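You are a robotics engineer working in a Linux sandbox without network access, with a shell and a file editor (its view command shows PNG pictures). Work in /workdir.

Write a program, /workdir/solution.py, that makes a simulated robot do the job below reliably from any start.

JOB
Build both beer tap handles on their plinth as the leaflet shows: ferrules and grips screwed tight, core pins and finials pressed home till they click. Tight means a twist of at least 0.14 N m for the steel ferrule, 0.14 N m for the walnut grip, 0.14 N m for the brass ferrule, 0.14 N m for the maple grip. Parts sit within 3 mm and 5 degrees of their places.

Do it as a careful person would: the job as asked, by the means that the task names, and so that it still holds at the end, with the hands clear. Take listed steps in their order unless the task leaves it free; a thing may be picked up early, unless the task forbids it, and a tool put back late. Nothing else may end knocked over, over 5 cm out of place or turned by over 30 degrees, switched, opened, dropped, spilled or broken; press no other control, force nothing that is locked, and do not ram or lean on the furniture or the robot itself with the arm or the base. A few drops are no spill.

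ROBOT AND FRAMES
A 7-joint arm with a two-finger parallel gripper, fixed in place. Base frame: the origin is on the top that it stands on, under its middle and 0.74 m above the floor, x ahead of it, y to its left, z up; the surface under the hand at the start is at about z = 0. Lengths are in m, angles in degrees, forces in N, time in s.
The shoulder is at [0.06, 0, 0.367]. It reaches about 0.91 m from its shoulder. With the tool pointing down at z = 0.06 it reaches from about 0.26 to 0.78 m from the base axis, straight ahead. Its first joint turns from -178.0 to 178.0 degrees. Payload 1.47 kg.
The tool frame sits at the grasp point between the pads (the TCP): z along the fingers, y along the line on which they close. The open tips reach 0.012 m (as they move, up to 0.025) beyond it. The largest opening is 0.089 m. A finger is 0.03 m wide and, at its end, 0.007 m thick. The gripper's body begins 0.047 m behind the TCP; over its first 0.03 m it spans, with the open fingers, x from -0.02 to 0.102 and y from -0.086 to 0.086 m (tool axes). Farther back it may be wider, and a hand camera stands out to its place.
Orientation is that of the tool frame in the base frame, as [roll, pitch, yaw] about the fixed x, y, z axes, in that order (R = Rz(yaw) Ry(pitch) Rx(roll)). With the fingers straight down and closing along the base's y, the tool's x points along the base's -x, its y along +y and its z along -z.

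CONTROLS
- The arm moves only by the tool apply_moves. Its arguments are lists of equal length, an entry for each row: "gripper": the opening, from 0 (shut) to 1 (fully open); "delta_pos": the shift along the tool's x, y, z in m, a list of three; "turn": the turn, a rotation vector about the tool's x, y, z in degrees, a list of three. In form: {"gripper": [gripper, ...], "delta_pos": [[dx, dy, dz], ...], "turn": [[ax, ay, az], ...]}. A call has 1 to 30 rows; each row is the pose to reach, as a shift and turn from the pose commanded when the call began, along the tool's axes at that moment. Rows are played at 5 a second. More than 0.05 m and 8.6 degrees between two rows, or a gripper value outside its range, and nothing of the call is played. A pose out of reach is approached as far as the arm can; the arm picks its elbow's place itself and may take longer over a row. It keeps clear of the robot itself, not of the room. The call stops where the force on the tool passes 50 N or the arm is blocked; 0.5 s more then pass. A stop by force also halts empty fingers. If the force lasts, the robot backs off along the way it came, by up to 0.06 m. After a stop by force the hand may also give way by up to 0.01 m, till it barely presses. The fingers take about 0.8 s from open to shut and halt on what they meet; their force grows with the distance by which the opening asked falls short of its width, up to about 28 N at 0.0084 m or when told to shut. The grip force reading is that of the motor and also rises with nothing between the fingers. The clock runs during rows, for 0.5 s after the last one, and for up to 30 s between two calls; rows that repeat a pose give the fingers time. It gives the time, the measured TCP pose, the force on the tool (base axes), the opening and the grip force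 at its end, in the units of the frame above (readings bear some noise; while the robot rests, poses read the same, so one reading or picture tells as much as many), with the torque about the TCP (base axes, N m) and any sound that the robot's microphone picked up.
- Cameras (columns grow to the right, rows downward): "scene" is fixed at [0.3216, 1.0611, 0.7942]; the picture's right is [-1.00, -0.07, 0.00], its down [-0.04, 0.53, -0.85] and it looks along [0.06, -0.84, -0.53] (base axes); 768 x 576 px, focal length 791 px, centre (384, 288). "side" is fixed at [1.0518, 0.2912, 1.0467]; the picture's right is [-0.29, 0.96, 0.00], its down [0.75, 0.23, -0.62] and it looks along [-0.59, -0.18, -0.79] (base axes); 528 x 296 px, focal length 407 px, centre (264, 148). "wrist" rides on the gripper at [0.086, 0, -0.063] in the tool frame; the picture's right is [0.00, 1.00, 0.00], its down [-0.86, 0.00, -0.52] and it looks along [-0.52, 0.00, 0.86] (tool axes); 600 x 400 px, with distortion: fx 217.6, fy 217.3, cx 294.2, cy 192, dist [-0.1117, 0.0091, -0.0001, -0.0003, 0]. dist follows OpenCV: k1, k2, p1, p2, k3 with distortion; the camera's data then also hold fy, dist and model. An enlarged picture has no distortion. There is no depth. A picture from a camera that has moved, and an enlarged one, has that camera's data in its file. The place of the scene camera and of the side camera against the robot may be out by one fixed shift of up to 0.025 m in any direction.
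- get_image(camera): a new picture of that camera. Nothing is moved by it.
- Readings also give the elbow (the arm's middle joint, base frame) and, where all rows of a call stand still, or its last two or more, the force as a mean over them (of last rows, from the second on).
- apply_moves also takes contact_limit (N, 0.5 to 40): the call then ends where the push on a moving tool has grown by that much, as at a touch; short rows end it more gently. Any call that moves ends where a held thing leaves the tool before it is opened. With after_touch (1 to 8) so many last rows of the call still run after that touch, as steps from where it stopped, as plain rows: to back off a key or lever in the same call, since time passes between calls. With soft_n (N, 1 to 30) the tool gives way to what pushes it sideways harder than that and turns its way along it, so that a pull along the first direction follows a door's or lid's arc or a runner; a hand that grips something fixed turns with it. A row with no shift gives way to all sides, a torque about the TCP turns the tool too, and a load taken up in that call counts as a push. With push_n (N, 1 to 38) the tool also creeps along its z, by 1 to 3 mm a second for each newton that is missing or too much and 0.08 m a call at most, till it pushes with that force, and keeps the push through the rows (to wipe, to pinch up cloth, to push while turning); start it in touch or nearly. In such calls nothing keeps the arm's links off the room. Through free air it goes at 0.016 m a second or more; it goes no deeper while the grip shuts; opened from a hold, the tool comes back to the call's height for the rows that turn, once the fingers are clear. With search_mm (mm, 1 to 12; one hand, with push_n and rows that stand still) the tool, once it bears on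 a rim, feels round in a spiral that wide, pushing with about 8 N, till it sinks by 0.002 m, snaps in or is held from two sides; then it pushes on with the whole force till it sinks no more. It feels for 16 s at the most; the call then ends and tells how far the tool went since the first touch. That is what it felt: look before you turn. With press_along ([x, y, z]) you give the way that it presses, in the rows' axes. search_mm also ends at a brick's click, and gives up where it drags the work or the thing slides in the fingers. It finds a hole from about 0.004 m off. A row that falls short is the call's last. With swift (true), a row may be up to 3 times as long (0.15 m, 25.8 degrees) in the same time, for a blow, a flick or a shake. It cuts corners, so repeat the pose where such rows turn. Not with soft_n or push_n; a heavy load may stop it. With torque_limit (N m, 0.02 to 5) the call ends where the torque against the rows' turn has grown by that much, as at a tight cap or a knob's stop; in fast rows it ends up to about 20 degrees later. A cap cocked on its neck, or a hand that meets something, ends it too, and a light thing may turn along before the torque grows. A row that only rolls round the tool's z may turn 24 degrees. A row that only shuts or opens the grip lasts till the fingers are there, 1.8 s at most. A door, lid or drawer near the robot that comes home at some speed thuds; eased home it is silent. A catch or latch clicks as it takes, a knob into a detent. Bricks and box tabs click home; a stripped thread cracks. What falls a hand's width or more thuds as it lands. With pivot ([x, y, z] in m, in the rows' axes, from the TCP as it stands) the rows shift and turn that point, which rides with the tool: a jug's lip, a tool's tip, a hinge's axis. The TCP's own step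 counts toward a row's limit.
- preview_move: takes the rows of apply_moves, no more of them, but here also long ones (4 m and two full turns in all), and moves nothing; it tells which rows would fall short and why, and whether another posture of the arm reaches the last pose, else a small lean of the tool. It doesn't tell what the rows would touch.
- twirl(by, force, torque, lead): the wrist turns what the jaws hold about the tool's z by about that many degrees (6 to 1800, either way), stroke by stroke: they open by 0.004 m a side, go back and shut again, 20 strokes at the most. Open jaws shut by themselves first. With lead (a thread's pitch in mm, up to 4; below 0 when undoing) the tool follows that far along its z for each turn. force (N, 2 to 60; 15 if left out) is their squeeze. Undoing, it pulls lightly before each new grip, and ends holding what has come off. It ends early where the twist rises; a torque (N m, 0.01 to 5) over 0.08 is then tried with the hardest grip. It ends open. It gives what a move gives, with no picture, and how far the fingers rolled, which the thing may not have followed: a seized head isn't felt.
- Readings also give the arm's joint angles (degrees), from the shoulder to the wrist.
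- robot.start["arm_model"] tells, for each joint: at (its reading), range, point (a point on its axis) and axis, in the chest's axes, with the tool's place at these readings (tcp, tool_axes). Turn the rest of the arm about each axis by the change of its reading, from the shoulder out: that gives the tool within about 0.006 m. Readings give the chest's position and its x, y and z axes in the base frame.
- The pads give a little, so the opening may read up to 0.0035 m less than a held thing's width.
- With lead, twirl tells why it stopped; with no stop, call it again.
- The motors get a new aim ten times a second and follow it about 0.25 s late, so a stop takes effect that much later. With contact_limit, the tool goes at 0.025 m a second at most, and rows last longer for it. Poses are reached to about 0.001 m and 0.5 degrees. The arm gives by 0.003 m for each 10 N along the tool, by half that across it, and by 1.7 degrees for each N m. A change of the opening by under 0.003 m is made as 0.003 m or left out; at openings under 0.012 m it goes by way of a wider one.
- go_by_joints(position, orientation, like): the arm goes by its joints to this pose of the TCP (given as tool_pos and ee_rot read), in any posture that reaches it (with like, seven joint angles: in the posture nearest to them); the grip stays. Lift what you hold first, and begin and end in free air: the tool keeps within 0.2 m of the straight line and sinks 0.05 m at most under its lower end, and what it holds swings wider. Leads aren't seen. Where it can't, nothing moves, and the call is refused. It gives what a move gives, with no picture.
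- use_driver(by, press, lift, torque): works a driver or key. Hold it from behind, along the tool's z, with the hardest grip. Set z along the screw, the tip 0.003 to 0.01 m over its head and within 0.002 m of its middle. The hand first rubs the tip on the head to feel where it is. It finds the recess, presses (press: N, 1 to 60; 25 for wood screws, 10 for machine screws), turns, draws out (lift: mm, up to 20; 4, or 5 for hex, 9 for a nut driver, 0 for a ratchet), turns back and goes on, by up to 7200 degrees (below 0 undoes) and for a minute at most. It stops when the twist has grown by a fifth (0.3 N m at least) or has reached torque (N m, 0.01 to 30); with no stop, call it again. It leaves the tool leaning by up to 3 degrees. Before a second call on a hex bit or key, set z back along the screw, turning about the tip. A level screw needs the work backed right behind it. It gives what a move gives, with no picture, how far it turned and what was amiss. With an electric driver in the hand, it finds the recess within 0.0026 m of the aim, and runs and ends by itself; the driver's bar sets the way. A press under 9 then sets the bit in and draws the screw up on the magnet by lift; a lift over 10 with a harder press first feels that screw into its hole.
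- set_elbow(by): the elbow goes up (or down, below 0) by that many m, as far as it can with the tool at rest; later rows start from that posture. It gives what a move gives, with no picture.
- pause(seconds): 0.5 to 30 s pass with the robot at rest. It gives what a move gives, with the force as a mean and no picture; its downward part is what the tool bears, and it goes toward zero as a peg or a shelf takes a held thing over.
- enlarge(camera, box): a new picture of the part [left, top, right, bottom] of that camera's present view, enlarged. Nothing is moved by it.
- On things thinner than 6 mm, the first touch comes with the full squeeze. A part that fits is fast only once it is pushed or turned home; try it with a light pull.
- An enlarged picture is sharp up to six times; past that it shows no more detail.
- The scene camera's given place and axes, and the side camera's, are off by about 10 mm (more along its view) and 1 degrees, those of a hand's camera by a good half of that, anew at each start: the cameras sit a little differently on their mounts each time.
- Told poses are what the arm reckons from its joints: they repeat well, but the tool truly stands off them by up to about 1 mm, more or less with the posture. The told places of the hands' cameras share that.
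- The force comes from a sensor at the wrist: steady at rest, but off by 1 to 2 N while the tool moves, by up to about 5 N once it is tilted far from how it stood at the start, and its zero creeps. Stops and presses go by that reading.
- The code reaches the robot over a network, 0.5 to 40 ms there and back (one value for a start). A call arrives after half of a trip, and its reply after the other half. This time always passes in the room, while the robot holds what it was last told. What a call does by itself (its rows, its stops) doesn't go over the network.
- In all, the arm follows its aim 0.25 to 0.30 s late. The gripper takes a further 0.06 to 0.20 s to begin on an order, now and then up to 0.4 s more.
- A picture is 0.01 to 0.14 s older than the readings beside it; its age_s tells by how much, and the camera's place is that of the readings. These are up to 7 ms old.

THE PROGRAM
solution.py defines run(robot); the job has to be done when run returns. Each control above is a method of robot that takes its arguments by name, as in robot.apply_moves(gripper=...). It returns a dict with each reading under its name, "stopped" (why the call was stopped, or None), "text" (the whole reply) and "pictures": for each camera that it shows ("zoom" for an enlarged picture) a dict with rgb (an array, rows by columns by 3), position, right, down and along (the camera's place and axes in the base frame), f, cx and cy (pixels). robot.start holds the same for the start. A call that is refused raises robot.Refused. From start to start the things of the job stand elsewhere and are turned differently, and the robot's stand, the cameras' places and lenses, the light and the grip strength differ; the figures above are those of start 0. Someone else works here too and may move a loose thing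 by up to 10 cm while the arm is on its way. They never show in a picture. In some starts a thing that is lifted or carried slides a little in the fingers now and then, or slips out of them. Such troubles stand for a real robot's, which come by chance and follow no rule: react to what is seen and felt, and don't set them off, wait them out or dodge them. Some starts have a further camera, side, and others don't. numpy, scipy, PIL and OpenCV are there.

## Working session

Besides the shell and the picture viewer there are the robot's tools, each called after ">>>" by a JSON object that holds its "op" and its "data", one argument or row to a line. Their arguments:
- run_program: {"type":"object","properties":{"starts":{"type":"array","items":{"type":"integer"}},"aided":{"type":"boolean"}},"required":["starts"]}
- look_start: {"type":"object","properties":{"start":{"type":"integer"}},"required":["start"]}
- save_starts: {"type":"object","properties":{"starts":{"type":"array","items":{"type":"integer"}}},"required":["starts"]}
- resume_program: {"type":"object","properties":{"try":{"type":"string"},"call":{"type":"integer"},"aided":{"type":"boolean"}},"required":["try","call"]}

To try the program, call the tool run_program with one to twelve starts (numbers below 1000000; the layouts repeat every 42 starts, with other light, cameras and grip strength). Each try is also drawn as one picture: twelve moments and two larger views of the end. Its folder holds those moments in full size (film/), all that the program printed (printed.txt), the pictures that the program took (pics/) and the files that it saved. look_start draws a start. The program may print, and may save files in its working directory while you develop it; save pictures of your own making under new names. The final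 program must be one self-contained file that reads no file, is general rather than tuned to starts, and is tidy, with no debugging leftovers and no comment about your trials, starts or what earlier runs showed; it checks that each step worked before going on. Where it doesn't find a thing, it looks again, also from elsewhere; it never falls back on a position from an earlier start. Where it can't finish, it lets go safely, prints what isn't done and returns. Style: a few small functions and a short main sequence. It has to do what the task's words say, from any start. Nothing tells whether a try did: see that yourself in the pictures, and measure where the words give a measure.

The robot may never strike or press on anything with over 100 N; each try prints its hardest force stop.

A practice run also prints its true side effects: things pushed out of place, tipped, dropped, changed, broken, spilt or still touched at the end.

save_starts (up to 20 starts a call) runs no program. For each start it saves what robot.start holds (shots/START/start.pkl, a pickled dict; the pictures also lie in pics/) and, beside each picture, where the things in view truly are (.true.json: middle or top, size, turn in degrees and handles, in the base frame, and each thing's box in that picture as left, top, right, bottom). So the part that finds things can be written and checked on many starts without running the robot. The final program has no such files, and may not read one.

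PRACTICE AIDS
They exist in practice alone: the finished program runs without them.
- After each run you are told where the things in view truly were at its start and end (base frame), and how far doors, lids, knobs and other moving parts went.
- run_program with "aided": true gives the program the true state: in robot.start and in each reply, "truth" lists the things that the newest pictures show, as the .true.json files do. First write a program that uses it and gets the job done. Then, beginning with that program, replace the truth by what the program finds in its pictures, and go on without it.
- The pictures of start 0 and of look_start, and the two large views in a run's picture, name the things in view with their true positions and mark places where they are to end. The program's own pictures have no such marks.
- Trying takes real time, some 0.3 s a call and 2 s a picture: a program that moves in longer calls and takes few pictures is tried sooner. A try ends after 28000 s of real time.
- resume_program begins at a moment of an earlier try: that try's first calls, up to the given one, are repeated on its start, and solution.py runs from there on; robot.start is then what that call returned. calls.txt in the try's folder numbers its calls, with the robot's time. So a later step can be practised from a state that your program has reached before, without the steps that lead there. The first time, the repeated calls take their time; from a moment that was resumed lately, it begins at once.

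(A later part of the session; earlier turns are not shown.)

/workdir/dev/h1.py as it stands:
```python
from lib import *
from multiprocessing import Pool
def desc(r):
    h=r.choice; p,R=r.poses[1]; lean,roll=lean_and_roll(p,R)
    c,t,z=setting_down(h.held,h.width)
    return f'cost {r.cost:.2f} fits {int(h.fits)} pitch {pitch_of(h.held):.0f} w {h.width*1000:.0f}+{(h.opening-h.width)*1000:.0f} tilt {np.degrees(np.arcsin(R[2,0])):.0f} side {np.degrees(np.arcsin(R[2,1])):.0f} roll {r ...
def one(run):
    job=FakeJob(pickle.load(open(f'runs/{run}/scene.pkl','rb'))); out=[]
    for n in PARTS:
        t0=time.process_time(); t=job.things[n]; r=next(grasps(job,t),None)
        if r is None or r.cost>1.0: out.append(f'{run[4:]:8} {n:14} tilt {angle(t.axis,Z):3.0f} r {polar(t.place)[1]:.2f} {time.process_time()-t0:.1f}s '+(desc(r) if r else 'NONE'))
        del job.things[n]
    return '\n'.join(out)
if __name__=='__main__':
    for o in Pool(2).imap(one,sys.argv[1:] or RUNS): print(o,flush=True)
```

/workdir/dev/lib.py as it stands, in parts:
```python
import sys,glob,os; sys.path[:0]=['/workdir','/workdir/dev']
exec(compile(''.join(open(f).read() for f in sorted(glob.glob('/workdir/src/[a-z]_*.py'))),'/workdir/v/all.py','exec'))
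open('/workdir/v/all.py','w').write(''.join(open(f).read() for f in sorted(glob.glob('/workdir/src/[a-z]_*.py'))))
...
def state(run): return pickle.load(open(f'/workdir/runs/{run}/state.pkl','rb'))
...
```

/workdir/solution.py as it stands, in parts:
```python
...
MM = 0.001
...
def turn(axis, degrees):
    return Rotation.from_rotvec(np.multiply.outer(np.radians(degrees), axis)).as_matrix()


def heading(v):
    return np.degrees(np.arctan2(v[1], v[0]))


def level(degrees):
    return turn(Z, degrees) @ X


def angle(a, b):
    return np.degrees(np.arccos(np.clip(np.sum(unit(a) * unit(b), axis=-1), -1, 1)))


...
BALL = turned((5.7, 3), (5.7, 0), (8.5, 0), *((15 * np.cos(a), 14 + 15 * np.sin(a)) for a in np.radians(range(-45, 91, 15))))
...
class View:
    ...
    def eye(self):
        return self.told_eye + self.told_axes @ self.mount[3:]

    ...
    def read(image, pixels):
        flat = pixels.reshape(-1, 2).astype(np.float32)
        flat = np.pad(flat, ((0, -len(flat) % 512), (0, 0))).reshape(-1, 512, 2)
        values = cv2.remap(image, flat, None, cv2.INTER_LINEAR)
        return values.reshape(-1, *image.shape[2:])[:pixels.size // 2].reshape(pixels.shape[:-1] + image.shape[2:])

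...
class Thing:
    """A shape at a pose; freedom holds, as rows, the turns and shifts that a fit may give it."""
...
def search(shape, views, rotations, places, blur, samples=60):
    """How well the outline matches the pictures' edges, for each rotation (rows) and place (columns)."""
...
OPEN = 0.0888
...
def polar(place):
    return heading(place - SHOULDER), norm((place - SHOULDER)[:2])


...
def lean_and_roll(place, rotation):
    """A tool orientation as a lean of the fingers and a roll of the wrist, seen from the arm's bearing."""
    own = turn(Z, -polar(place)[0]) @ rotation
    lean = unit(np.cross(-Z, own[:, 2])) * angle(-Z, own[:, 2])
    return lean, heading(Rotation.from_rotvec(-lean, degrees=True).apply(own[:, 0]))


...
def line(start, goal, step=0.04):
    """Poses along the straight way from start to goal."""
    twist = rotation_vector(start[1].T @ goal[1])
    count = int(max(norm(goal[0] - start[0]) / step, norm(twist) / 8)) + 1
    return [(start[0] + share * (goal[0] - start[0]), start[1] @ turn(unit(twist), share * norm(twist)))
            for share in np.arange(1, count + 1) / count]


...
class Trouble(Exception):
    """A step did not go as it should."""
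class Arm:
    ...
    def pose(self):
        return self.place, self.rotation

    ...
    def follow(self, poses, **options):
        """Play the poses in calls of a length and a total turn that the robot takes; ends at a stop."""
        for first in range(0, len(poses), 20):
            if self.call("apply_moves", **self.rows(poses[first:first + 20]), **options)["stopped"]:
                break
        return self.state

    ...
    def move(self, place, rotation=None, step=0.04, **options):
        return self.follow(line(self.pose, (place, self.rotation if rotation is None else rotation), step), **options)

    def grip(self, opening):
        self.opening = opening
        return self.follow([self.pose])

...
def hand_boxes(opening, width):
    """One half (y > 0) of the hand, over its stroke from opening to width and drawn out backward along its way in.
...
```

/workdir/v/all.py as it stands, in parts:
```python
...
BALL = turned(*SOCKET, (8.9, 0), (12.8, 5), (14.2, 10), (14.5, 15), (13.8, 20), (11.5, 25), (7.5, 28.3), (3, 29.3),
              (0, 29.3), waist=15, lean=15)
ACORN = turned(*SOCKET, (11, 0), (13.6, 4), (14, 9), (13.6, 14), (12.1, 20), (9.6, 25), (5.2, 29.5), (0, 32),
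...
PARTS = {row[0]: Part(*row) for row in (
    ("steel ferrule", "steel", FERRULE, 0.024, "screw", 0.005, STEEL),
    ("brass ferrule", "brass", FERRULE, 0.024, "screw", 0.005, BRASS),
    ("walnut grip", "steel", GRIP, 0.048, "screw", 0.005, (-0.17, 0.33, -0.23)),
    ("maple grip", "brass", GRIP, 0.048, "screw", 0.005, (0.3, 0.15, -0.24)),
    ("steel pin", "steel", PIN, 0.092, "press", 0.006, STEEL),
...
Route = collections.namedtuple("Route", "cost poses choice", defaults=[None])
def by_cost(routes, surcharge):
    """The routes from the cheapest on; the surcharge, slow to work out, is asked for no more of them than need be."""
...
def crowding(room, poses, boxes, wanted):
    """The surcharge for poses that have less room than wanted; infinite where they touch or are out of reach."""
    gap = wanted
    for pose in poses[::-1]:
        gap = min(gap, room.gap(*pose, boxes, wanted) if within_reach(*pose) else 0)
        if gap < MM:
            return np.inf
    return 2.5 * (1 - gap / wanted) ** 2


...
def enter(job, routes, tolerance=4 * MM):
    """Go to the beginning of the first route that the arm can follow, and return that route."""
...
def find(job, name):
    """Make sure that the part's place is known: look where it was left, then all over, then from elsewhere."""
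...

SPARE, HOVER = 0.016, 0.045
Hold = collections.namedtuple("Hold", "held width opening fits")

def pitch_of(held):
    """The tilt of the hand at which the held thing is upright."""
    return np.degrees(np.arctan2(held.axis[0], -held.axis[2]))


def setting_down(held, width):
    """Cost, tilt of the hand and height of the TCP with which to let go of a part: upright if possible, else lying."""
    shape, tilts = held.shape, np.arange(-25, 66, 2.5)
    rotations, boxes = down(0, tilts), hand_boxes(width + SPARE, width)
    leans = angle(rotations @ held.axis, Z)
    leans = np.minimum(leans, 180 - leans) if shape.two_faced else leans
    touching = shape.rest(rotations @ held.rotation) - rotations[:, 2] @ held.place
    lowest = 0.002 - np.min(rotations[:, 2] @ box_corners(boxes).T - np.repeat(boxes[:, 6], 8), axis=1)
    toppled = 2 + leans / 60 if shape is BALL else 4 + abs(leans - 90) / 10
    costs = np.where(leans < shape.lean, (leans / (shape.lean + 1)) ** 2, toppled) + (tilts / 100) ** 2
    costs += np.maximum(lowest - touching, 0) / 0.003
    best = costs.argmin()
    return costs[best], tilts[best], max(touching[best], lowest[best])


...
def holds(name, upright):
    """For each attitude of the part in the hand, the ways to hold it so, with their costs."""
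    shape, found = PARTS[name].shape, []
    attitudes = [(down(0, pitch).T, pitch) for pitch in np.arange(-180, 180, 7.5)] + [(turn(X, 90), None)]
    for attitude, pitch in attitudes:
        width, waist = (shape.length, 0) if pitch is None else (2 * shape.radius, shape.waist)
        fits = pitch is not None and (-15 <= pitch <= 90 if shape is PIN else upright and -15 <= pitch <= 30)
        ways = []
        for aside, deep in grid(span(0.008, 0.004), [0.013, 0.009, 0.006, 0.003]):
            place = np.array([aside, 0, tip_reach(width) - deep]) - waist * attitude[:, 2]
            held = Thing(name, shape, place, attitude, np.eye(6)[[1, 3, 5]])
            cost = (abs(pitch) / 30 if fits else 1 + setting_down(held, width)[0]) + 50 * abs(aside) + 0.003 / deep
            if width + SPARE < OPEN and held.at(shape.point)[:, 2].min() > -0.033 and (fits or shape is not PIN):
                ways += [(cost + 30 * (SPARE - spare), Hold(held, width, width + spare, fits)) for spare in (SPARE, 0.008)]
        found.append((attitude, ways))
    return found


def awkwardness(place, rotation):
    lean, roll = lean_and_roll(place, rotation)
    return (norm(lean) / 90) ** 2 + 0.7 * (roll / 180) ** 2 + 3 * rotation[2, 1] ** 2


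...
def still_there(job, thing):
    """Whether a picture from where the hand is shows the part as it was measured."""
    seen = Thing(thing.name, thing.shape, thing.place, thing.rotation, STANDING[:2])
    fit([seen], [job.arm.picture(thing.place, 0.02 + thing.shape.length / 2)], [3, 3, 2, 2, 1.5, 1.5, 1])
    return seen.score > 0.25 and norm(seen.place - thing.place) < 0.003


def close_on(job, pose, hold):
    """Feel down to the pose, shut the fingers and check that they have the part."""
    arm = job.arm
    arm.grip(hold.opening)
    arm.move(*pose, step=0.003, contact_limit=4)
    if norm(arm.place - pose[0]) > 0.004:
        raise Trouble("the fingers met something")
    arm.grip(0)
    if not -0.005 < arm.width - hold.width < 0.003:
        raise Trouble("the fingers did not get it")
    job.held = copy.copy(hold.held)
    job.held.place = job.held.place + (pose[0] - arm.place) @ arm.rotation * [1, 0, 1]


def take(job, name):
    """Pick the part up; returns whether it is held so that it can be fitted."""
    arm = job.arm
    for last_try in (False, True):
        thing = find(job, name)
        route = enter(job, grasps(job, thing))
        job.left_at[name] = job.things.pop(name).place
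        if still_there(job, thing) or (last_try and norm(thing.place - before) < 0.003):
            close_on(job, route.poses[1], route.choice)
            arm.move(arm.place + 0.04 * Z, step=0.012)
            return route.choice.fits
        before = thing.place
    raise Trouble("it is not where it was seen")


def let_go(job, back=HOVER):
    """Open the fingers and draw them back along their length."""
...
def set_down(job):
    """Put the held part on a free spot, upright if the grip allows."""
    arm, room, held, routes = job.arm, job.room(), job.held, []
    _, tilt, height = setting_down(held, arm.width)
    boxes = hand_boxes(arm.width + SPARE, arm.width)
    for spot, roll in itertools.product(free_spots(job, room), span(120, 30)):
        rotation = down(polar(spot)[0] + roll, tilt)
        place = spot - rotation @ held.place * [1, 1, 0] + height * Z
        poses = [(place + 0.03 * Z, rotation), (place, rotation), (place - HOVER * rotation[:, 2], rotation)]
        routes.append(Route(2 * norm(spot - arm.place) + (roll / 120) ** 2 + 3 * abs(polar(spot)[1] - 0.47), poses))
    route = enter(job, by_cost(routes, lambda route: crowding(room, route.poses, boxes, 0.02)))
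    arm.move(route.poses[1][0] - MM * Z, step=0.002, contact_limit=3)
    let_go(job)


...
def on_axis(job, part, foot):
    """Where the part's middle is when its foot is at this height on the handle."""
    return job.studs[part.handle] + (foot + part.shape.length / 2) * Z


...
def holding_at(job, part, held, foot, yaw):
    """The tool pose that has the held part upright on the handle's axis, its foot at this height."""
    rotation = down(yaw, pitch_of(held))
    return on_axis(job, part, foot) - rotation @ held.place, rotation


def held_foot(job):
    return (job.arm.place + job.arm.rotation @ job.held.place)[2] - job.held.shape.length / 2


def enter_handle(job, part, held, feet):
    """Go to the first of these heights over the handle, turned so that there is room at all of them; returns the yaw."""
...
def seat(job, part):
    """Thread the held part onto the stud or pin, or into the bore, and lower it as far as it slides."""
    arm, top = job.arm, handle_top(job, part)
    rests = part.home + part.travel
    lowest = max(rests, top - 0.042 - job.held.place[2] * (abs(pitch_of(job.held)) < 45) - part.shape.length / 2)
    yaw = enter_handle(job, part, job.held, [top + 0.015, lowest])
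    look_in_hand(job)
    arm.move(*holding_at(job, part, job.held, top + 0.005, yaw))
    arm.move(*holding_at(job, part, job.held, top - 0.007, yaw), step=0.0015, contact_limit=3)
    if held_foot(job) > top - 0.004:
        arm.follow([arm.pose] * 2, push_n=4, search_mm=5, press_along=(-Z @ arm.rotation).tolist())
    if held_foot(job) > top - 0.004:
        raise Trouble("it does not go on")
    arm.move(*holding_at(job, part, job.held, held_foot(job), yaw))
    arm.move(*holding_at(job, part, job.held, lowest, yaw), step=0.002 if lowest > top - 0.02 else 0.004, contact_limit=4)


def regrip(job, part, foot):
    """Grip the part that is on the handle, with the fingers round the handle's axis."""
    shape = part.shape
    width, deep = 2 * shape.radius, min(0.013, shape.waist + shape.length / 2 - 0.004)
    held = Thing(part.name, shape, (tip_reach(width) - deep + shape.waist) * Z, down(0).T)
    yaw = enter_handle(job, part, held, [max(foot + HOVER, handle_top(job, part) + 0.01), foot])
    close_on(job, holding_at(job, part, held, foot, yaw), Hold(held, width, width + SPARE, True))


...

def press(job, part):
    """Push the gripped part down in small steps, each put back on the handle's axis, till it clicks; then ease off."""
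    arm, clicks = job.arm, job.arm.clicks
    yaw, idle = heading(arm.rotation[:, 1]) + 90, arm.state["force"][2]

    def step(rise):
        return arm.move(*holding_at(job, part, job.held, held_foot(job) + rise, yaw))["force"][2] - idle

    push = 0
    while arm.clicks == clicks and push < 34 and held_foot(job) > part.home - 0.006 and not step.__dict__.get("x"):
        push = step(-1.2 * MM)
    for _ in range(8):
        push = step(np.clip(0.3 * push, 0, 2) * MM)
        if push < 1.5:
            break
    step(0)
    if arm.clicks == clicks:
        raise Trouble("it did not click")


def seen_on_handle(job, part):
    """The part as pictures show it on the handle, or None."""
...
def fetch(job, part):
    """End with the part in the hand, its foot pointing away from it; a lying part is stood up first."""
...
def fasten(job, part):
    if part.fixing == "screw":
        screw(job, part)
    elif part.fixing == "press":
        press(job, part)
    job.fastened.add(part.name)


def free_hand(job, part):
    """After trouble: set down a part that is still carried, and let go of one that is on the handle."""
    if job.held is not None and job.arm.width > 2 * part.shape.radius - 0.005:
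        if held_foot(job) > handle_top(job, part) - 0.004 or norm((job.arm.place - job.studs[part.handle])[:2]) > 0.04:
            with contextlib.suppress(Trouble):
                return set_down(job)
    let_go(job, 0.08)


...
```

```bash
cd /workdir && cat > dev/ed.py <<'E'
def sub(f,a,b):
    f='/workdir/src/'+f+'.py'; s=open(f).read(); assert s.count(a)==1,(f,a,s.count(a)); open(f,'w').write(s.replace(a,b))
def fn(f,name,new):
    "replace a top-level function"
    import re
    f='/workdir/src/'+f+'.py'; s=open(f).read()
    m=re.search(r'^(@[^\n]*\n)?def '+name+r'\(.*?(?=\n\n\n\S|\n\Z)',s,re.S|re.M); assert m,(f,name)
    open(f,'w').write(s[:m.start()]+new.strip('\n')+s[m.end():] if new.strip() else s[:m.start()]+s[m.end()+3:])
E
python3 - <<'E'
import sys; sys.path.insert(0,'dev')
from ed import *
sub('c_models','(0, 29.3), waist=15, lean=15)','(0, 29.3), waist=15, lean=24)')
sub('g_travel','for pose in poses[::-1]:\n        gap','for pose in sorted(poses, key=lambda pose: pose[0][2]):\n        gap')
sub('k_grasp','toppled = 2 + leans / 60 if shape is BALL else 4 + abs(leans - 90) / 10','toppled = 4 + abs(leans - (100 if shape is BALL else 90)) / 15')
fn('k_grasp','grasps','''
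def grasp_frames(thing):
    """Frames of the part to plan in: with either end up if both are alike, and as if upright if it only leans."""
    tilt = angle(thing.axis, Z)
    frame = turn(Z, heading(thing.axis)) @ turn(Y, tilt)
    for frame in [frame, frame @ turn(X, 180)][:1 + thing.shape.two_faced]:
        tilt = angle(frame[:, 2], Z)
        yield frame, tilt < 8, 0
        if 8 <= tilt < 35:
            yield np.eye(3), False, 2


def grasps(job, thing):
    """Routes to grip the part and lift it, the best first."""
    room, routes = job.room(thing.name), []
    for (frame, upright, doubt), spin in itertools.product(grasp_frames(thing), turn(Z, np.arange(0, 360, 12))):
        for attitude, ways in holds(thing.name, upright):
            rotation = frame @ spin @ attitude.T
            if rotation[2, 2] < -0.42 and rotation[2, 0] > -0.6 and abs(rotation[2, 1]) < 0.65:
                extra, path = doubt + awkwardness(thing.place, rotation), (-HOVER * rotation[:, 2], 0, LIFT * Z)
                for cost, hold in ways:
                    place = thing.place - rotation @ hold.held.place
                    routes.append(Route(cost + extra, [(place + shift, rotation) for shift in path], hold))
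    return by_cost(routes, lambda route: crowding(room, route.poses, hand_boxes(*route.choice[1:3]), 0.007))
''')
sub('k_grasp','SPARE, HOVER = 0.016, 0.045','SPARE, HOVER, LIFT = 0.016, 0.045, 0.03')
sub('k_grasp','"held width opening fits"','"held opening width fits"')
sub('k_grasp','Hold(held, width, width + spare, fits)','Hold(held, width + spare, width, fits)')
fn('k_grasp','close_on','''
def close_on(job, pose, hold):
    """Feel down to the pose, shut the fingers and check that they have the part."""
    arm, start = job.arm, job.arm.pose
    arm.grip(hold.opening)
    arm.move(*pose, step=0.003, contact_limit=4)
    if norm(arm.place - pose[0]) < 0.004:
        arm.grip(0)
    if arm.opening > 0 or not -0.005 < arm.width - hold.width < 0.003:
        arm.grip(hold.opening)
        arm.move(*start, step=0.02)
        raise Trouble("the fingers did not get it")
    job.held = copy.copy(hold.held)
    job.held.place = job.held.place + (pose[0] - arm.place) @ arm.rotation * [1, 0, 1]
''')
fn('k_grasp','take','''
def take(job, name):
    """Pick the part up; returns whether it is held so that it can be fitted."""
    arm, doubted = job.arm, []
    while len(doubted) < 3:
        thing = find(job, name)
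        arm.opening = 2 * thing.shape.radius + SPARE
        _, (hover, grasp, lifted), hold = enter(job, grasps(job, thing))
        job.left_at[name] = job.things.pop(name).place
        if still_there(job, thing) or any(norm(thing.place - place) < 0.003 for place in doubted):
            close_on(job, grasp, hold)
            arm.follow(line(arm.pose, lifted, 0.01) + line(lifted, (hover[0] + LIFT * Z, hover[1]), 0.025))
            return hold.fits
        doubted.append(thing.place)
    raise Trouble("it is not where it was seen")
''')
fn('k_grasp','let_go','''
def let_go(job):
    """Open the fingers and lift them clear."""
    arm = job.arm
    if job.held is not None:
        job.left_at[job.held.name] = np.minimum(arm.place + arm.rotation @ job.held.place, [9, 9, 0.025])
    job.held = None
    arm.grip(min(arm.width + SPARE, OPEN))
    arm.move(arm.place + 0.06 * Z, step=0.02)
''')
sub('k_grasp','''        poses = [(place + 0.03 * Z, rotation), (place, rotation), (place - HOVER * rotation[:, 2], rotation)]
        routes.append(Route(2 * norm(spot - arm.place) + (roll / 120) ** 2 + 3 * abs(polar(spot)[1] - 0.47), poses))
''','''        cost = 2 * norm(spot - arm.place) + 3 * abs(polar(spot)[1] - 0.47) + (roll / 120) ** 2
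        cost -= (rotation @ held.axis) @ level(polar(spot)[0])
        routes.append(Route(cost, [(place + 0.02 * Z, rotation), (place, rotation)]))
''')
sub('l_build','job.held.place[2] * (abs(pitch_of(job.held)) < 45) - part','job.held.place[2] - part')
sub('l_build','Hold(held, width, width + SPARE, True)','Hold(held, width + SPARE, width, True)')
sub('l_build','''    yaw = enter_handle(job, part, held, [max(foot''','''    job.arm.opening = width + SPARE
    yaw = enter_handle(job, part, held, [max(foot''')
sub('l_build','''    arm.move(*holding_at(job, part, job.held, held_foot(job), yaw))
''','''    job.things[part.name] = Thing(part.name, part.shape, on_axis(job, part, rests), np.eye(3))
    arm.move(*holding_at(job, part, job.held, held_foot(job), yaw))
''')
fn('l_build','press','''
def press(job, part):
    """Push the gripped part down in small steps, each put back on the handle's axis, till it clicks; then ease off."""
    arm, push = job.arm, 0
    yaw, idle = heading(arm.rotation[:, 1]) + 90, arm.state["force"][2]

    def step(rise):
        return arm.move(*holding_at(job, part, job.held, held_foot(job) + rise, yaw))["force"][2] - idle

    for _ in range(20):
        if not arm.clicks and push < 34 and held_foot(job) > part.home - 0.006:
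            push = step(-1.2 * MM)
    for _ in range(8):
        if push > 1.5:
            push = step(min(0.3 * push, 2) * MM)
    step(0)
    if not arm.clicks:
        raise Trouble("it did not click")
''')
fn('l_build','free_hand','''
def free_hand(job, part):
    """After trouble: set down a part that is still carried, and let go of one that is on the handle."""
    if job.held is not None and job.arm.width > 2 * part.shape.radius - 0.005 and part.name not in job.things:
        with contextlib.suppress(Trouble):
            return set_down(job)
    let_go(job)
''')
fn('l_build','mount','''
def put_on(job, part):
    """Bring the part from the bench onto its handle; it ends gripped so that it can be fastened."""
    job.fastened.discard(part.name)
    fetch(job, part)
    job.arm.clicks = 0
    seat(job, part)
    if part.fixing == "screw":
        let_go(job)
        regrip(job, part, part.home + part.travel)


def mount(job, part):
    """Put the part on its handle, and go on till pictures show it in its place."""
    seen = None
    for _ in range(6):
        try:
            if seen:
                regrip(job, part, seen.place[2] - part.shape.length / 2)
            else:
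                put_on(job, part)
            fasten(job, part)
            let_go(job)
        except Trouble as trouble:
            print(f"{part.name}: {trouble}; trying again")
            free_hand(job, part)
        seen = seen_on_handle(job, part)
        job.things.pop(part.name, None)
        if seen:
            job.things[part.name] = seen
            if part.name in job.fastened and norm(seen.place - on_axis(job, part, part.home)) < 0.0025:
                return job.mounted.append(part.name)
    raise Trouble(f"the {part.name} could not be fitted")
''')
E
cat > dev/trace.py <<'E'


# ---- dev only: log calls and pictures
import pickle, time, os, sys, traceback
_LOG=open('log.txt','w'); _EV=open('events.txt','w'); _TRUTH={}; _N=[0]; _T0=time.process_time(); _JOB=[None]; _CLK=[0]
_TN={'steel pin':'steel core pin','brass pin':'brass core pin','barrel':'wooden barrel','hop cone':'wooden hop cone'}
np.set_printoptions(precision=4,suppress=True,linewidth=200)
def say(*a): print(*a,file=_LOG,flush=True)
def ev(*a): say('##',*a); print(_N[0],*a,file=_EV,flush=True)
def _stack():
    f,o=sys._getframe(2),[]
    while f:
        if f.f_code.co_name in _NAMES: o.append(f.f_code.co_name)
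        f=f.f_back
    return o
_NAMES={'find_plinth','calibrate','survey_views','inspect','still_there','look_in_hand','seen_on_handle','close_on','take','set_down','seat','screw','press','let_go','regrip','unwind','look','aim','final_check','nudge','tighten','centre'}
class Spy:
    def __init__(s,r): s.r=r; s.start=r.start; s.Refused=r.Refused; s.note(r.start); s.last=r.start
    def note(s,r):
        for t in r.get('truth') or []: _TRUTH[t['name']]=t
    def __getattr__(s,c):
        def f(**k):
            _N[0]+=1; st=_stack(); tag='/'.join(x for x in st[::-1] if x!='look' or c!='enlarge')
            try: r=getattr(s.r,c)(**k)
            except s.Refused as e: ev(tag,c,'REFUSED',str(e)[:150]); raise
            s.note(r)
            extra=[l for l in r['text'].split('\n') if l.split(':')[0] not in("joints allow a turn about the tool's z of",'stops so far','mean force','clock','tool_pos','ee_rot','force','ft_torque','grip_width','grasp_force','joint angles','elbow','chest position','chest axes') and not l.startswith('truth')]
            extra=' ; '.join(extra).replace('the force on the tool changed by as much as was asked','contact').split('; the commanded')[0][:300]
            if c=='enlarge':
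                j=_JOB[0]; pic=r['pictures']['zoom']
                rec=dict(tag=tag,n=_N[0],pic=dict(pic,rgb=cv2.imencode('.png',pic['rgb'])[1]),state={a:b for a,b in s.last.items() if a in('tool_pos','ee_rot','grip_width')},truth=r.get('truth'),mount=j.arm.mount.copy(),things={n:(t.place,t.rotation) for n,t in j.things.items()},held=j.held and (j.held.name,j.held.place,j.held.rotation),mounted=list(j.mounted),grey=j.grey,studs=j.studs)
                with open('pics.pkl','ab') as fh: pickle.dump(rec,fh)
                say(_N[0],'enlarge',tag)
            elif c=='preview_move':
                if r.get('would fall short'): say(_N[0],tag,'PREVIEW',r['would fall short'][:200])
            else:
                s.last=r; _CLK[0]=r['clock']
                say(_N[0],tag,c.replace('apply_moves','mv%d'%len(k.get('gripper',[]))),{a:b for a,b in k.items() if a not in('gripper','delta_pos','turn','press_along','position','like','orientation')} or '','t',r['clock'],r['tool_pos'],r['ee_rot'],'F',r['force'],'Tz',r['ft_torque'][2],'q',np.round(r['joint angles']).astype(int).tolist(),'w',r['grip_width'],'|',extra)
                if 'passed its limit' in extra or 'blocked' in extra or 'thud' in extra or 'crack' in extra or 'left' in extra or 'search_mm' in k or c=='go_by_joints' or ('short' in extra and 'look' not in st): ev('  !',tag,c,'search' if 'search_mm' in k else '',extra[:170])
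            return r
        return f
def _err(t):
    u=_TRUTH.get(_TN.get(t.name,t.name))
    return f"{t.name} at {np.round(t.place*1000,1)} tilt {angle(t.axis,Z):.0f} sc {t.score:.2f} m {getattr(t,'merit',0):.2f}"+(f" err {np.round((t.place-u['centre'])*1000,1)} tt {u['tilt']}" if u else '')
def _wrap(name,show):
    g=globals()
    if name not in g: return
    f=g[name]
    def w(*a,**k):
        try: r=f(*a,**k)
        except Trouble as e: ev('TROUBLE in',name,e); raise
        s=show(r,*a,**k)
        if s: ev(s)
        return r
    g[name]=w
def _route(r,job,*a):
    if isinstance(r.choice,Hold):
        h=r.choice; p,R=r.poses[1]
        return f'grasp {h.held.name} cost {r.cost:.1f} fits {int(h.fits)} pitch {pitch_of(h.held):.0f} w {h.width*1000:.0f}+{(h.opening-h.width)*1000:.0f} tilt {np.degrees(np.arcsin(R[2,0])):.0f} side {np.degrees(np.arcsin(R[2,1])):.0f} roll {lean_and_roll(p,R)[1]:.0f} in hand {np.round(h.held.place*1000)}'
_wrap('inspect',lambda r,job,n,spot:f'inspect {n}: '+_err(r))
_wrap('enter',_route)
_wrap('still_there',lambda r,job,t:None if r else 'NOT still there '+t.name)
_wrap('close_on',lambda r,job,p,h:None)
_wrap('take_stock',lambda r,job,*a:f'stock taken t={_CLK[0]} missing {[n for n in PARTS if n not in job.things]}')
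_wrap('tell_studs',lambda r,job,v:f'studs {job.studs} mount {job.arm.mount}')
_wrap('set_down',lambda r,job:f'set down {job.left_at and list(job.left_at.values())[-1]} tool {job.arm.state["ee_rot"]}')
_wrap('seat',lambda r,job,p:f'seated {p.name} foot {held_foot(job)*1000:.1f}')
_wrap('look_in_hand',lambda r,job,*a:r and f'in hand {r}')
_wrap('screw',lambda r,job,p:f'screwed z {job.arm.place[2]*1000:.1f}')
_wrap('press',lambda r,job,p:f'pressed foot {held_foot(job)*1000:.1f}')
_wrap('seen_on_handle',lambda r,job,p:'NOT seen on handle' if r is None else f'on handle off {np.round((r.place-on_axis(job,p,p.home))*1000,1)} '+_err(r))
_wrap('mount',lambda r,job,p:f'DONE {p.name} t={_CLK[0]}')
_Job=Job
def Job(robot): _JOB[0]=_Job(robot); return _JOB[0]
_run=run
def run(robot):
    try: _run(Spy(robot))
    except Exception: ev('CRASH',traceback.format_exc()); print('CRASH')
    import resource; ev('END mem',resource.getrusage(0).ru_maxrss//1000,'cpu',round(time.process_time()-_T0),'t',_CLK[0])
E
cat > dev/mk.sh <<'E'
cd /workdir; cat src/[a-z]_*.py dev/trace.py > solution.py; python3 -c "import ast;ast.parse(open('solution.py').read())" && wc -l solution.py
E
sh dev/mk.sh; python3 -m pyflakes solution.py 2>&1 | head; export OMP_NUM_THREADS=1 OPENBLAS_NUM_THREADS=1; python3 dev/h1.py 016_start7 016_start6
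```

```text
1481 solution.py
python3.13: No module named pyflakes
start7   steel ferrule  tilt  89 r 0.29 1.6s cost 2.85 fits 0 pitch 82 w 26+16 tilt -7 side 0 roll -27 place [ 0.  0. 18.] down: c 1.12 t 65.0 z 29
start7   brass ferrule  tilt  90 r 0.34 1.2s cost 2.93 fits 0 pitch 75 w 26+16 tilt -15 side 0 roll -80 place [ 0.  0. 18.] down: c 0.65 t 65.0 z 27
start7   walnut grip    tilt  85 r 0.40 1.1s cost 2.33 fits 0 pitch 60 w 34+16 tilt -25 side -12 roll -80 place [-16.   0.  28.] down: c 0.36 t 60.0 z 59
start7   maple grip     tilt  86 r 0.31 1.8s cost 2.88 fits 0 pitch 68 w 34+16 tilt -18 side 0 roll -106 place [-26.   0.  26.] down: c 0.60 t 65.0 z 65
start7   white collar   tilt   0 r 0.49 3.7s cost 1.05 fits 1 pitch 0 w 32+16 tilt 0 side 0 roll 2 place [ 0.  0. 26.]
start7   blue collar    tilt   0 r 0.17 3.8s cost 1.73 fits 1 pitch -15 w 32+16 tilt -15 side 0 roll 5 place [ 1.  0. 25.]
start7   steel finial   tilt 142 r 0.59 0.9s cost 5.80 fits 0 pitch -128 w 29+16 tilt 15 side -0 roll 11 place [ 0.  0. 19.] down: c 4.23 t -25.0 z 31
start7   brass finial   tilt  20 r 0.24 14.9s cost 4.44 fits 0 pitch 0 w 28+16 tilt 0 side 0 roll 70 place [ 8.  0. 13.] down: c 0.00 t 0.0 z 29
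start6   steel ferrule  tilt  91 r 0.21 1.0s cost 2.68 fits 0 pitch 75 w 26+16 tilt -16 side 0 roll -65 place [ 0.  0. 18.] down: c 0.65 t 65.0 z 27
start6   brass ferrule  tilt  90 r 0.13 1.1s cost 2.75 fits 0 pitch 68 w 26+16 tilt -23 side 0 roll -32 place [ 4.  0. 20.] down: c 0.66 t 55.0 z 29
start6   walnut grip    tilt  85 r 0.48 4.6s cost 3.78 fits 0 pitch 53 w 34+8 tilt -32 side 12 roll -151 place [-7.  0. 30.] down: c 0.28 t 52.5 z 55
start6   maple grip     tilt  85 r 0.36 2.2s cost 3.04 fits 0 pitch 68 w 34+16 tilt -17 side -12 roll -79 place [-10.   0.  26.] down: c 0.60 t 65.0 z 51
start6   black collar   tilt   0 r 0.31 3.8s cost 1.03 fits 1 pitch 0 w 36+16 tilt 0 side 0 roll 12 place [ 0.  0. 25.]
start6   white collar   tilt   0 r 0.20 4.1s cost 1.10 fits 1 pitch -7 w 32+16 tilt -7 side 0 roll 3 place [ 1.  0. 23.]
start6   steel finial   tilt 114 r 0.44 0.9s cost 3.46 fits 0 pitch 82 w 29+16 tilt -32 side 0 roll -134 place [-0.  0. 22.] down: c 0.91 t 65.0 z 26
start6   brass finial   tilt   0 r 0.36 3.4s cost 1.13 fits 1 pitch 0 w 28+16 tilt 0 side 0 roll -28 place [ 0.  0. 16.]
```

>>> {"op": "run_program", "data": {
  "starts": [9,0],
  "aided": true
}}

```text
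start 9: the program ran to its end; ended at 2317 s after 1383 calls; force stops 0; side effects: none; picture: runs/017_start9/film.png
truly, at the start (base frame, m): red collar middle [0.622, 0.19, 0.006], turned 120.0 degrees; white collar middle [0.523, 0.136, 0.02], turned -128.0 degrees; wooden barrel middle [0.367, 0.117, 0.021], turned -123.0 degrees; black collar middle [0.275, -0.218, 0.019], turned -142.0 degrees; blue collar middle [0.454, -0.116, 0.006], turned -14.0 degrees; wooden hop cone middle [0.407, -0.199, 0.021], turned -60.0 degrees; steel ferrule middle [0.301, 0.132, 0.013], turned 9.0 degrees; walnut grip middle [0.314, 0.007, 0.016], turned 40.0 degrees; steel core pin middle [0.605, 0.039, 0.063], turned 45.0 degrees; steel finial middle [0.504, 0.276, 0.015], turned -56.0 degrees; brass ferrule middle [0.087, -0.261, 0.013], turned 48.0 degrees; maple grip middle [0.213, -0.343, 0.016], turned 178.0 degrees; brass core pin middle [0.287, -0.289, 0.063], turned 36.0 degrees; brass finial middle [0.262, 0.016, 0.016], turned 116.0 degrees; barrel handle rack middle [0.535, 0.108, 0.02], turned -135.0 degrees; tap handle leaflet middle [0.578, -0.231, 0.133], turned -133.0 degrees
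truly, at the end (base frame, m): red collar middle [0.622, 0.19, 0.006], turned 120.0 degrees; white collar middle [0.523, 0.136, 0.02], turned -128.0 degrees; wooden barrel middle [0.367, 0.117, 0.021], turned -123.0 degrees; black collar middle [0.275, -0.218, 0.019], turned -142.0 degrees; blue collar middle [0.454, -0.116, 0.006], turned -14.0 degrees; wooden hop cone middle [0.407, -0.199, 0.021], turned -60.0 degrees; steel ferrule middle [0.416, -0.018, 0.043], turned -147.0 degrees; walnut grip middle [0.416, -0.018, 0.079], turned -147.0 degrees; steel core pin middle [0.604, 0.039, 0.063], turned 45.0 degrees; steel finial middle [0.504, 0.276, 0.015], turned -56.0 degrees; brass ferrule middle [0.343, -0.091, 0.043], turned 178.0 degrees; maple grip middle [0.343, -0.091, 0.079], turned 177.0 degrees; brass core pin middle [0.287, -0.289, 0.063], turned 36.0 degrees; brass finial middle [0.262, 0.016, 0.016], turned 116.0 degrees; tap handle leaflet middle [0.579, -0.232, 0.133], turned -133.0 degrees; barrel handle rack middle [0.535, 0.108, 0.02], turned -135.0 degrees
brass ferrule: stopped on the way: stopped in row 5: the arm was blocked (forearm on something outside); the commanded pose is now the measured one; trying again
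steel pin: no way to get the hand there; trying again
steel pin: the fingers did not get it; trying again
steel pin: no way to get the hand there; trying again
steel pin: the fingers did not get it; trying again
steel pin: the fingers did not get it; trying again
steel pin: no way to get the hand there; trying again
Stopped: the steel pin could not be fitted. Not done: steel pin, brass pin, red collar, black collar, barrel, hop cone, white collar, blue collar, steel finial, brass finial

start 0: the program ran to its end; ended at 2115 s after 1161 calls; force stops 0; side effects: none; picture: runs/017_start0/film.png
truly, at the start (base frame, m): red collar middle [0.396, 0.242, 0.006], turned 134.0 degrees; white collar middle [0.504, 0.098, 0.019], turned -33.0 degrees; wooden barrel middle [0.348, -0.181, 0.021], turned -93.0 degrees; black collar middle [0.205, -0.311, 0.02], turned -133.0 degrees; blue collar middle [0.252, -0.19, 0.02], turned -158.0 degrees; wooden hop cone middle [0.279, -0.059, 0.021], turned -153.0 degrees; steel ferrule middle [0.392, 0.052, 0.013], turned -90.0 degrees; walnut grip middle [0.257, 0.018, 0.016], turned 155.0 degrees; steel core pin middle [0.568, -0.017, 0.063], turned 40.0 degrees; steel finial middle [0.659, 0.071, 0.015], turned 7.0 degrees; brass ferrule middle [0.293, -0.244, 0.027], turned -12.0 degrees; maple grip middle [0.175, -0.243, 0.029], turned -133.0 degrees; brass core pin middle [0.245, -0.273, 0.063], turned 43.0 degrees; brass finial middle [0.098, -0.298, 0.016], turned -176.0 degrees; barrel handle rack middle [0.504, 0.057, 0.02], turned -140.0 degrees
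truly, at the end (base frame, m): red collar middle [0.396, 0.242, 0.006], turned 134.0 degrees; white collar middle [0.504, 0.098, 0.019], turned -33.0 degrees; wooden barrel middle [0.348, -0.181, 0.021], turned -93.0 degrees; black collar middle [0.205, -0.311, 0.02], turned -133.0 degrees; blue collar middle [0.252, -0.19, 0.02], turned -158.0 degrees; wooden hop cone middle [0.279, -0.059, 0.021], turned -153.0 degrees; steel ferrule middle [0.381, -0.053, 0.043], turned 127.0 degrees; walnut grip middle [0.381, -0.053, 0.079], turned 130.0 degrees; steel core pin middle [0.568, -0.017, 0.063], turned 40.0 degrees; steel finial middle [0.659, 0.071, 0.015], turned 7.0 degrees; brass ferrule middle [0.308, -0.127, 0.043], turned -178.0 degrees; maple grip middle [0.308, -0.127, 0.079], turned 165.0 degrees; brass core pin middle [0.245, -0.273, 0.063], turned 43.0 degrees; brass finial middle [0.098, -0.298, 0.016], turned -176.0 degrees; tap handle leaflet middle [0.473, -0.319, 0.133], turned -133.0 degrees; barrel handle rack middle [0.504, 0.057, 0.02], turned -140.0 degrees
steel pin: no way to get the hand there; trying again
steel pin: no way to get the hand there; trying again
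steel pin: no way to get the hand there; trying again
steel pin: no way to get the hand there; trying again
steel pin: no way to get the hand there; trying again
steel pin: no way to get the hand there; trying again
Stopped: the steel pin could not be fitted. Not done: steel pin, brass pin, red collar, black collar, barrel, hop cone, white collar, blue collar, steel finial, brass finial
```

```bash
cd /workdir; cut -c1-190 runs/017_start9/events.txt | head -75; echo; cut -c1-190 runs/017_start0/events.txt | sed -n '18,60p'; tail -1 runs/017_start*/events.txt
```

```text
5   ! find_plinth/unwind go_by_joints  
27 studs {'brass': array([ 0.3417, -0.0912,  0.    ]), 'steel': array([ 0.4153, -0.0177,  0.    ])} mount [-0.004   0.0044 -0.0004  0.0007 -0.0008  0.0019]
90 inspect steel pin: steel pin at [603.6  38.8  61.8] tilt 0 sc 0.53 m 0.18 err [-1.4 -0.2 -1.2] tt 0
99 inspect steel pin: black collar at [ 300.3 -304.4   29.2] tilt 87 sc 0.32 m -0.50 err [ 25.3 -86.4  10.2] tt 4
108 inspect steel pin: steel pin at [640.5 113.7   6.3] tilt 92 sc 0.36 m 0.23 err [ 35.5  74.7 -56.7] tt 0
117 inspect steel pin: black collar at [ 307.9 -178.4   26.5] tilt 64 sc 0.26 m 0.18 err [32.9 39.6  7.5] tt 4
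126 inspect steel pin: white collar at [427.2 157.1  24. ] tilt 69 sc 0.20 m -0.01 err [-95.8  21.1   4. ] tt 0
135 inspect steel pin: steel pin at [453.9  82.1  13.2] tilt 90 sc 0.37 m 0.35 err [-151.1   43.1  -49.8] tt 0
144 inspect steel pin: steel pin at [533.3 217.9  -0. ] tilt 90 sc 0.43 m 0.25 err [-71.7 178.9 -63. ] tt 0
153 inspect steel pin: steel pin at [155.2 193.5  -0.9] tilt 90 sc 0.22 m 0.19 err [-449.8  154.5  -63.9] tt 0
162 inspect brass pin: brass pin at [ 286.1 -289.    61.6] tilt 0 sc 0.50 m 0.45 err [-0.9  0.  -1.4] tt 0
171 inspect red collar: red collar at [620.8 190.1   5.1] tilt 0 sc 0.85 m 0.83 err [-1.2  0.1 -0.9] tt 0
180 inspect blue collar: blue collar at [ 453.2 -115.6    5.9] tilt 0 sc 0.83 m 0.82 err [-0.8  0.4 -0.1] tt 0
189 inspect hop cone: hop cone at [ 405.6 -198.8   21.1] tilt 0 sc 0.69 m 0.68 err [-1.4  0.2  0.1] tt 0
198 inspect barrel: barrel at [366.  116.8  20.9] tilt 0 sc 0.79 m 0.79 err [-1.  -0.2 -0.1] tt 0
207 inspect walnut grip: walnut grip at [312.5   7.7  15.2] tilt 85 sc 0.81 m 0.79 err [-1.5  0.7 -0.8] tt 85
216 inspect brass finial: brass finial at [260.6  15.9  14.7] tilt 0 sc 0.81 m 0.80 err [-1.4 -0.1 -1.3] tt 0
225 inspect brass ferrule: brass ferrule at [  86.1 -260.8   12.2] tilt 90 sc 0.65 m 0.64 err [-0.9  0.2 -0.8] tt 90
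234 inspect maple grip: maple grip at [ 212.2 -343.5   15.9] tilt 85 sc 0.79 m 0.77 err [-0.8 -0.5 -0.1] tt 85
243 inspect black collar: black collar at [ 273.8 -218.1   18.6] tilt 0 sc 0.82 m 0.79 err [-1.2 -0.1 -0.4] tt 4
252 inspect white collar: white collar at [521.  135.7  19.3] tilt 0 sc 0.78 m 0.76 err [-2.  -0.3 -0.7] tt 0
261 inspect steel finial: steel finial at [503.6 276.9  14.7] tilt 0 sc 0.69 m 0.67 err [-0.4  0.9 -0.3] tt 0
270 inspect steel ferrule: steel ferrule at [ 299.3 -144.5   21. ] tilt 61 sc 0.24 m 0.23 err [  -1.7 -276.5    8. ] tt 90
279 inspect steel ferrule: steel ferrule at [300.7 132.5  13.4] tilt 90 sc 0.53 m 0.53 err [-0.3  0.5  0.4] tt 90
279 stock taken t=433.9 missing []
282 grasp steel ferrule cost 2.7 fits 0 pitch 75 w 26+16 tilt -15 side 0 roll -20 in hand [ 0.  0. 18.]
294 set down [0.358  0.3488 0.0202] tool [-179.9, -65.0, 79.7]
303 inspect steel ferrule: steel ferrule at [356.6 346.2  18.9] tilt 0 sc 0.63 m 0.56 err [-0.4  0.2 -0.1] tt 0
306 grasp steel ferrule cost 0.3 fits 1 pitch 0 w 26+16 tilt 0 side 0 roll -1 in hand [ 0.  0. 11.]
318   ! seat apply_moves search the tool went since the first touch: [0.0006, -0.0004, -0.0061] ; stopped in row 2: it sank and bears again, or is held from two sides
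320 seated steel ferrule foot 29.5
329 screwed z 54.1
341 on handle off [ 0.3 -0.2  0.5] steel ferrule at [415.6 -17.8  42.9] tilt 0 sc 0.72 m 0.72 err [-0.4  0.2 -0.1] tt 0
341 DONE steel ferrule t=594.2
344 grasp brass ferrule cost 3.3 fits 0 pitch 75 w 26+16 tilt -15 side 0 roll 132 in hand [ 0.  0. 21.]
354   ! set_down apply_moves  the forearm leant on something, up to 44 N ; stopped in row 5: the arm was blocked (forearm on something outside)
354 TROUBLE in enter stopped on the way: stopped in row 5: the arm was blocked (forearm on something outside); the commanded pose is now the measured one
354 TROUBLE in set_down stopped on the way: stopped in row 5: the arm was blocked (forearm on something outside); the commanded pose is now the measured one
356   ! set_down apply_moves  the forearm leant on something, up to 18 N ; stopped in row 6: the arm was blocked (forearm on something outside)
356 TROUBLE in enter stopped on the way: stopped in row 6: the arm was blocked (forearm on something outside); the commanded pose is now the measured one
356 TROUBLE in set_down stopped on the way: stopped in row 6: the arm was blocked (forearm on something outside); the commanded pose is now the measured one
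367 NOT seen on handle
376 inspect brass ferrule: brass ferrule at [ 175.9 -446.2   25.8] tilt 0 sc 0.02 m -0.80 err [ 53.9 -50.2  12.8] tt 90
440 inspect brass ferrule: brass ferrule at [ 119.8 -395.7   12.5] tilt 90 sc 0.66 m 0.65 err [-2.2  0.3 -0.5] tt 90
440 stock taken t=711.8 missing []
443 grasp brass ferrule cost 2.8 fits 0 pitch 68 w 26+16 tilt -22 side 0 roll 39 in hand [ 4.  0. 20.]
455 set down [ 0.1444 -0.4584  0.0192] tool [-179.6, -54.8, -50.0]
464 inspect brass ferrule: brass ferrule at [ 139.9 -454.6   18.6] tilt 0 sc 0.68 m 0.66 err [-1.1  0.4 -0.4] tt 0
467 grasp brass ferrule cost 0.3 fits 1 pitch 0 w 26+16 tilt 0 side 0 roll 8 in hand [ 0.  0. 11.]
481 seated brass ferrule foot 29.4
490 screwed z 52.1
501 on handle off [ 0.3 -0.2  0.1] brass ferrule at [342.  -91.4  42.5] tilt 0 sc 0.75 m 0.72 err [-1.  -0.4 -0.5] tt 0
501 DONE brass ferrule t=864.1
504 grasp walnut grip cost 6.0 fits 0 pitch 82 w 34+8 tilt -3 side 0 roll -82 in hand [-15.   0.  14.]
516 set down [0.4205 0.2851 0.0163] tool [-179.9, 7.2, 38.3]
525 inspect walnut grip: walnut grip at [421.2 283.6  15.4] tilt 85 sc 0.84 m 0.83 err [-0.8 -0.4 -0.6] tt 85
528 grasp walnut grip cost 1.9 fits 0 pitch 60 w 34+16 tilt -25 side 0 roll -1 in hand [-16.   0.  28.]
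539 set down [0.4216 0.2847 0.025 ] tool [179.9, -59.8, 68.3]
548 inspect walnut grip: walnut grip at [420.6 284.7  31.8] tilt 0 sc 0.86 m 0.80 err [-0.4 -0.3  0.8] tt 0
551 grasp walnut grip cost 0.2 fits 1 pitch 0 w 34+16 tilt 0 side 0 roll -2 in hand [ 0.  0. 30.]
564 seated walnut grip foot 54.3
574 screwed z 109.7
585 on handle off [ 0.3 -0.1  0.8] walnut grip at [415.6 -17.8  79.8] tilt 0 sc 0.81 m 0.73 err [-0.4  0.2  0.8] tt 0
585 DONE walnut grip t=1093.7
589 grasp maple grip cost 3.4 fits 0 pitch 68 w 34+16 tilt -17 side -12 roll 16 in hand [-18.   0.  29.]
600 set down [ 0.2724 -0.4145  0.025 ] tool [179.8, -64.7, -32.7]
609 inspect maple grip: maple grip at [ 271.9 -413.9   31.8] tilt 0 sc 0.78 m 0.78 err [-1.1  0.1  0.8] tt 0
612 grasp maple grip cost 0.2 fits 1 pitch 0 w 34+16 tilt 0 side 0 roll 3 in hand [ 0.  0. 30.]
625 seated maple grip foot 57.4
635 screwed z 110.7
646 on handle off [ 0.2 -0.2  0.7] maple grip at [341.9 -91.4  79.7] tilt 0 sc 0.78 m 0.76 err [-1.1 -0.4  0.7] tt 0
646 DONE maple grip t=1286.3
646 TROUBLE in enter no way to get the hand there
657 NOT seen on handle
666   ! take/survey_views/look/unwind go_by_joints  

220 inspect brass finial: brass finial at [  98.1 -298.2   15.8] tilt 0 sc 0.81 m 0.80 err [ 0.1 -0.2 -0.2] tt 0
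229 inspect brass ferrule: brass ferrule at [ 292.1 -245.    27.1] tilt 90 sc 0.67 m 0.63 err [-0.9 -1.   0.1] tt 90
238 inspect maple grip: maple grip at [ 175.4 -242.9   29.7] tilt 84 sc 0.74 m 0.74 err [0.4 0.1 0.7] tt 84
247 inspect black collar: black collar at [ 205.2 -311.6   19.8] tilt 0 sc 0.81 m 0.81 err [ 0.2 -0.6 -0.2] tt 0
256 inspect white collar: white collar at [503.9  96.5  19.4] tilt 0 sc 0.79 m 0.78 err [-0.1 -1.5  0.4] tt 6
265 inspect steel finial: steel finial at [658.8  68.7  14.4] tilt 179 sc 0.72 m 0.72 err [-0.2 -2.3 -0.6] tt 180
274 inspect steel ferrule: steel ferrule at [ 262.8 -132.2   19.3] tilt 0 sc 0.12 m -0.84 err [-129.2 -184.2    6.3] tt 90
283 inspect steel ferrule: steel ferrule at [392.1  50.5  13.3] tilt 90 sc 0.51 m 0.50 err [ 0.1 -1.5  0.3] tt 90
283 stock taken t=455.8 missing []
286 grasp steel ferrule cost 5.8 fits 0 pitch 82 w 26+8 tilt -6 side -24 roll -78 in hand [ 4.  0. 21.]
298 set down [0.4735 0.2483 0.0201] tool [179.8, -64.8, 31.3]
301   ! take/inspect/look/unwind go_by_joints  
310 inspect steel ferrule: steel ferrule at [468.1 244.5  19. ] tilt 0 sc 0.67 m 0.66 err [ 1.1 -1.5 -0. ] tt 0
313 grasp steel ferrule cost 0.3 fits 1 pitch 0 w 26+16 tilt 0 side 0 roll 5 in hand [ 0.  0. 11.]
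326 seated steel ferrule foot 29.7
335 screwed z 53.3
347 on handle off [-0.2  0.5  0.7] steel ferrule at [381.1 -54.   43.1] tilt 0 sc 0.76 m 0.74 err [ 0.1 -1.   0.1] tt 0
347 DONE steel ferrule t=630.4
350 grasp brass ferrule cost 3.2 fits 0 pitch 82 w 26+16 tilt -8 side 0 roll 34 in hand [-4.  0. 18.]
361 set down [ 0.1952 -0.4512  0.021 ] tool [179.9, -65.0, -43.2]
370 inspect brass ferrule: brass ferrule at [ 189.5 -447.    19. ] tilt 0 sc 0.75 m 0.72 err [-0.5 -1.  -0. ] tt 0
373 grasp brass ferrule cost 0.3 fits 1 pitch 0 w 26+16 tilt 0 side 0 roll 2 in hand [ 0.  0. 11.]
386 seated brass ferrule foot 29.7
395 screwed z 53.5
406 on handle off [0.3 0.5 0.6] brass ferrule at [ 307.7 -127.3   43. ] tilt 0 sc 0.75 m 0.71 err [-0.3 -0.3  0. ] tt 0
406 DONE brass ferrule t=787.0
409 grasp walnut grip cost 2.0 fits 0 pitch 60 w 34+16 tilt -25 side 0 roll 46 in hand [-16.   0.  28.]
420 set down [0.4737 0.2471 0.025 ] tool [180.0, -60.0, 31.2]
429 inspect walnut grip: walnut grip at [473.2 247.1  32.2] tilt 0 sc 0.85 m 0.83 err [ 1.2 -1.9  1.2] tt 0
432 grasp walnut grip cost 0.2 fits 1 pitch 0 w 34+16 tilt 0 side 0 roll 5 in hand [ 0.  0. 30.]
445 seated walnut grip foot 54.6
455 screwed z 109.9
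466 on handle off [0.2 0.3 1. ] walnut grip at [381.4 -54.3  80. ] tilt 0 sc 0.82 m 0.71 err [ 0.4 -1.3  1. ] tt 0
466 DONE walnut grip t=977.4
469 grasp maple grip cost 2.8 fits 0 pitch 53 w 34+8 tilt -31 side 0 roll 106 in hand [-15.   0.  30.]
470 NOT still there maple grip
479 inspect maple grip: maple grip at [ 172.9 -241.3   28.8] tilt 84 sc 0.76 m 0.76 err [-0.1 -1.3 -0.2] tt 84
483 grasp maple grip cost 2.5 fits 0 pitch 60 w 34+8 tilt -24 side 0 roll 108 in hand [-16.   0.  28.]
495 set down [ 0.1947 -0.4515  0.025 ] tool [-179.9, -60.0, -43.6]
504 inspect maple grip: maple grip at [ 195.8 -452.6   32.2] tilt 0 sc 0.80 m 0.79 err [-1.2 -1.6  1.2] tt 0
507 grasp maple grip cost 0.2 fits 1 pitch 0 w 34+16 tilt 0 side 0 roll 1 in hand [ 0.  0. 30.]
520 seated maple grip foot 55.1
530 screwed z 110.1tail: option used in invalid context -- 1
```

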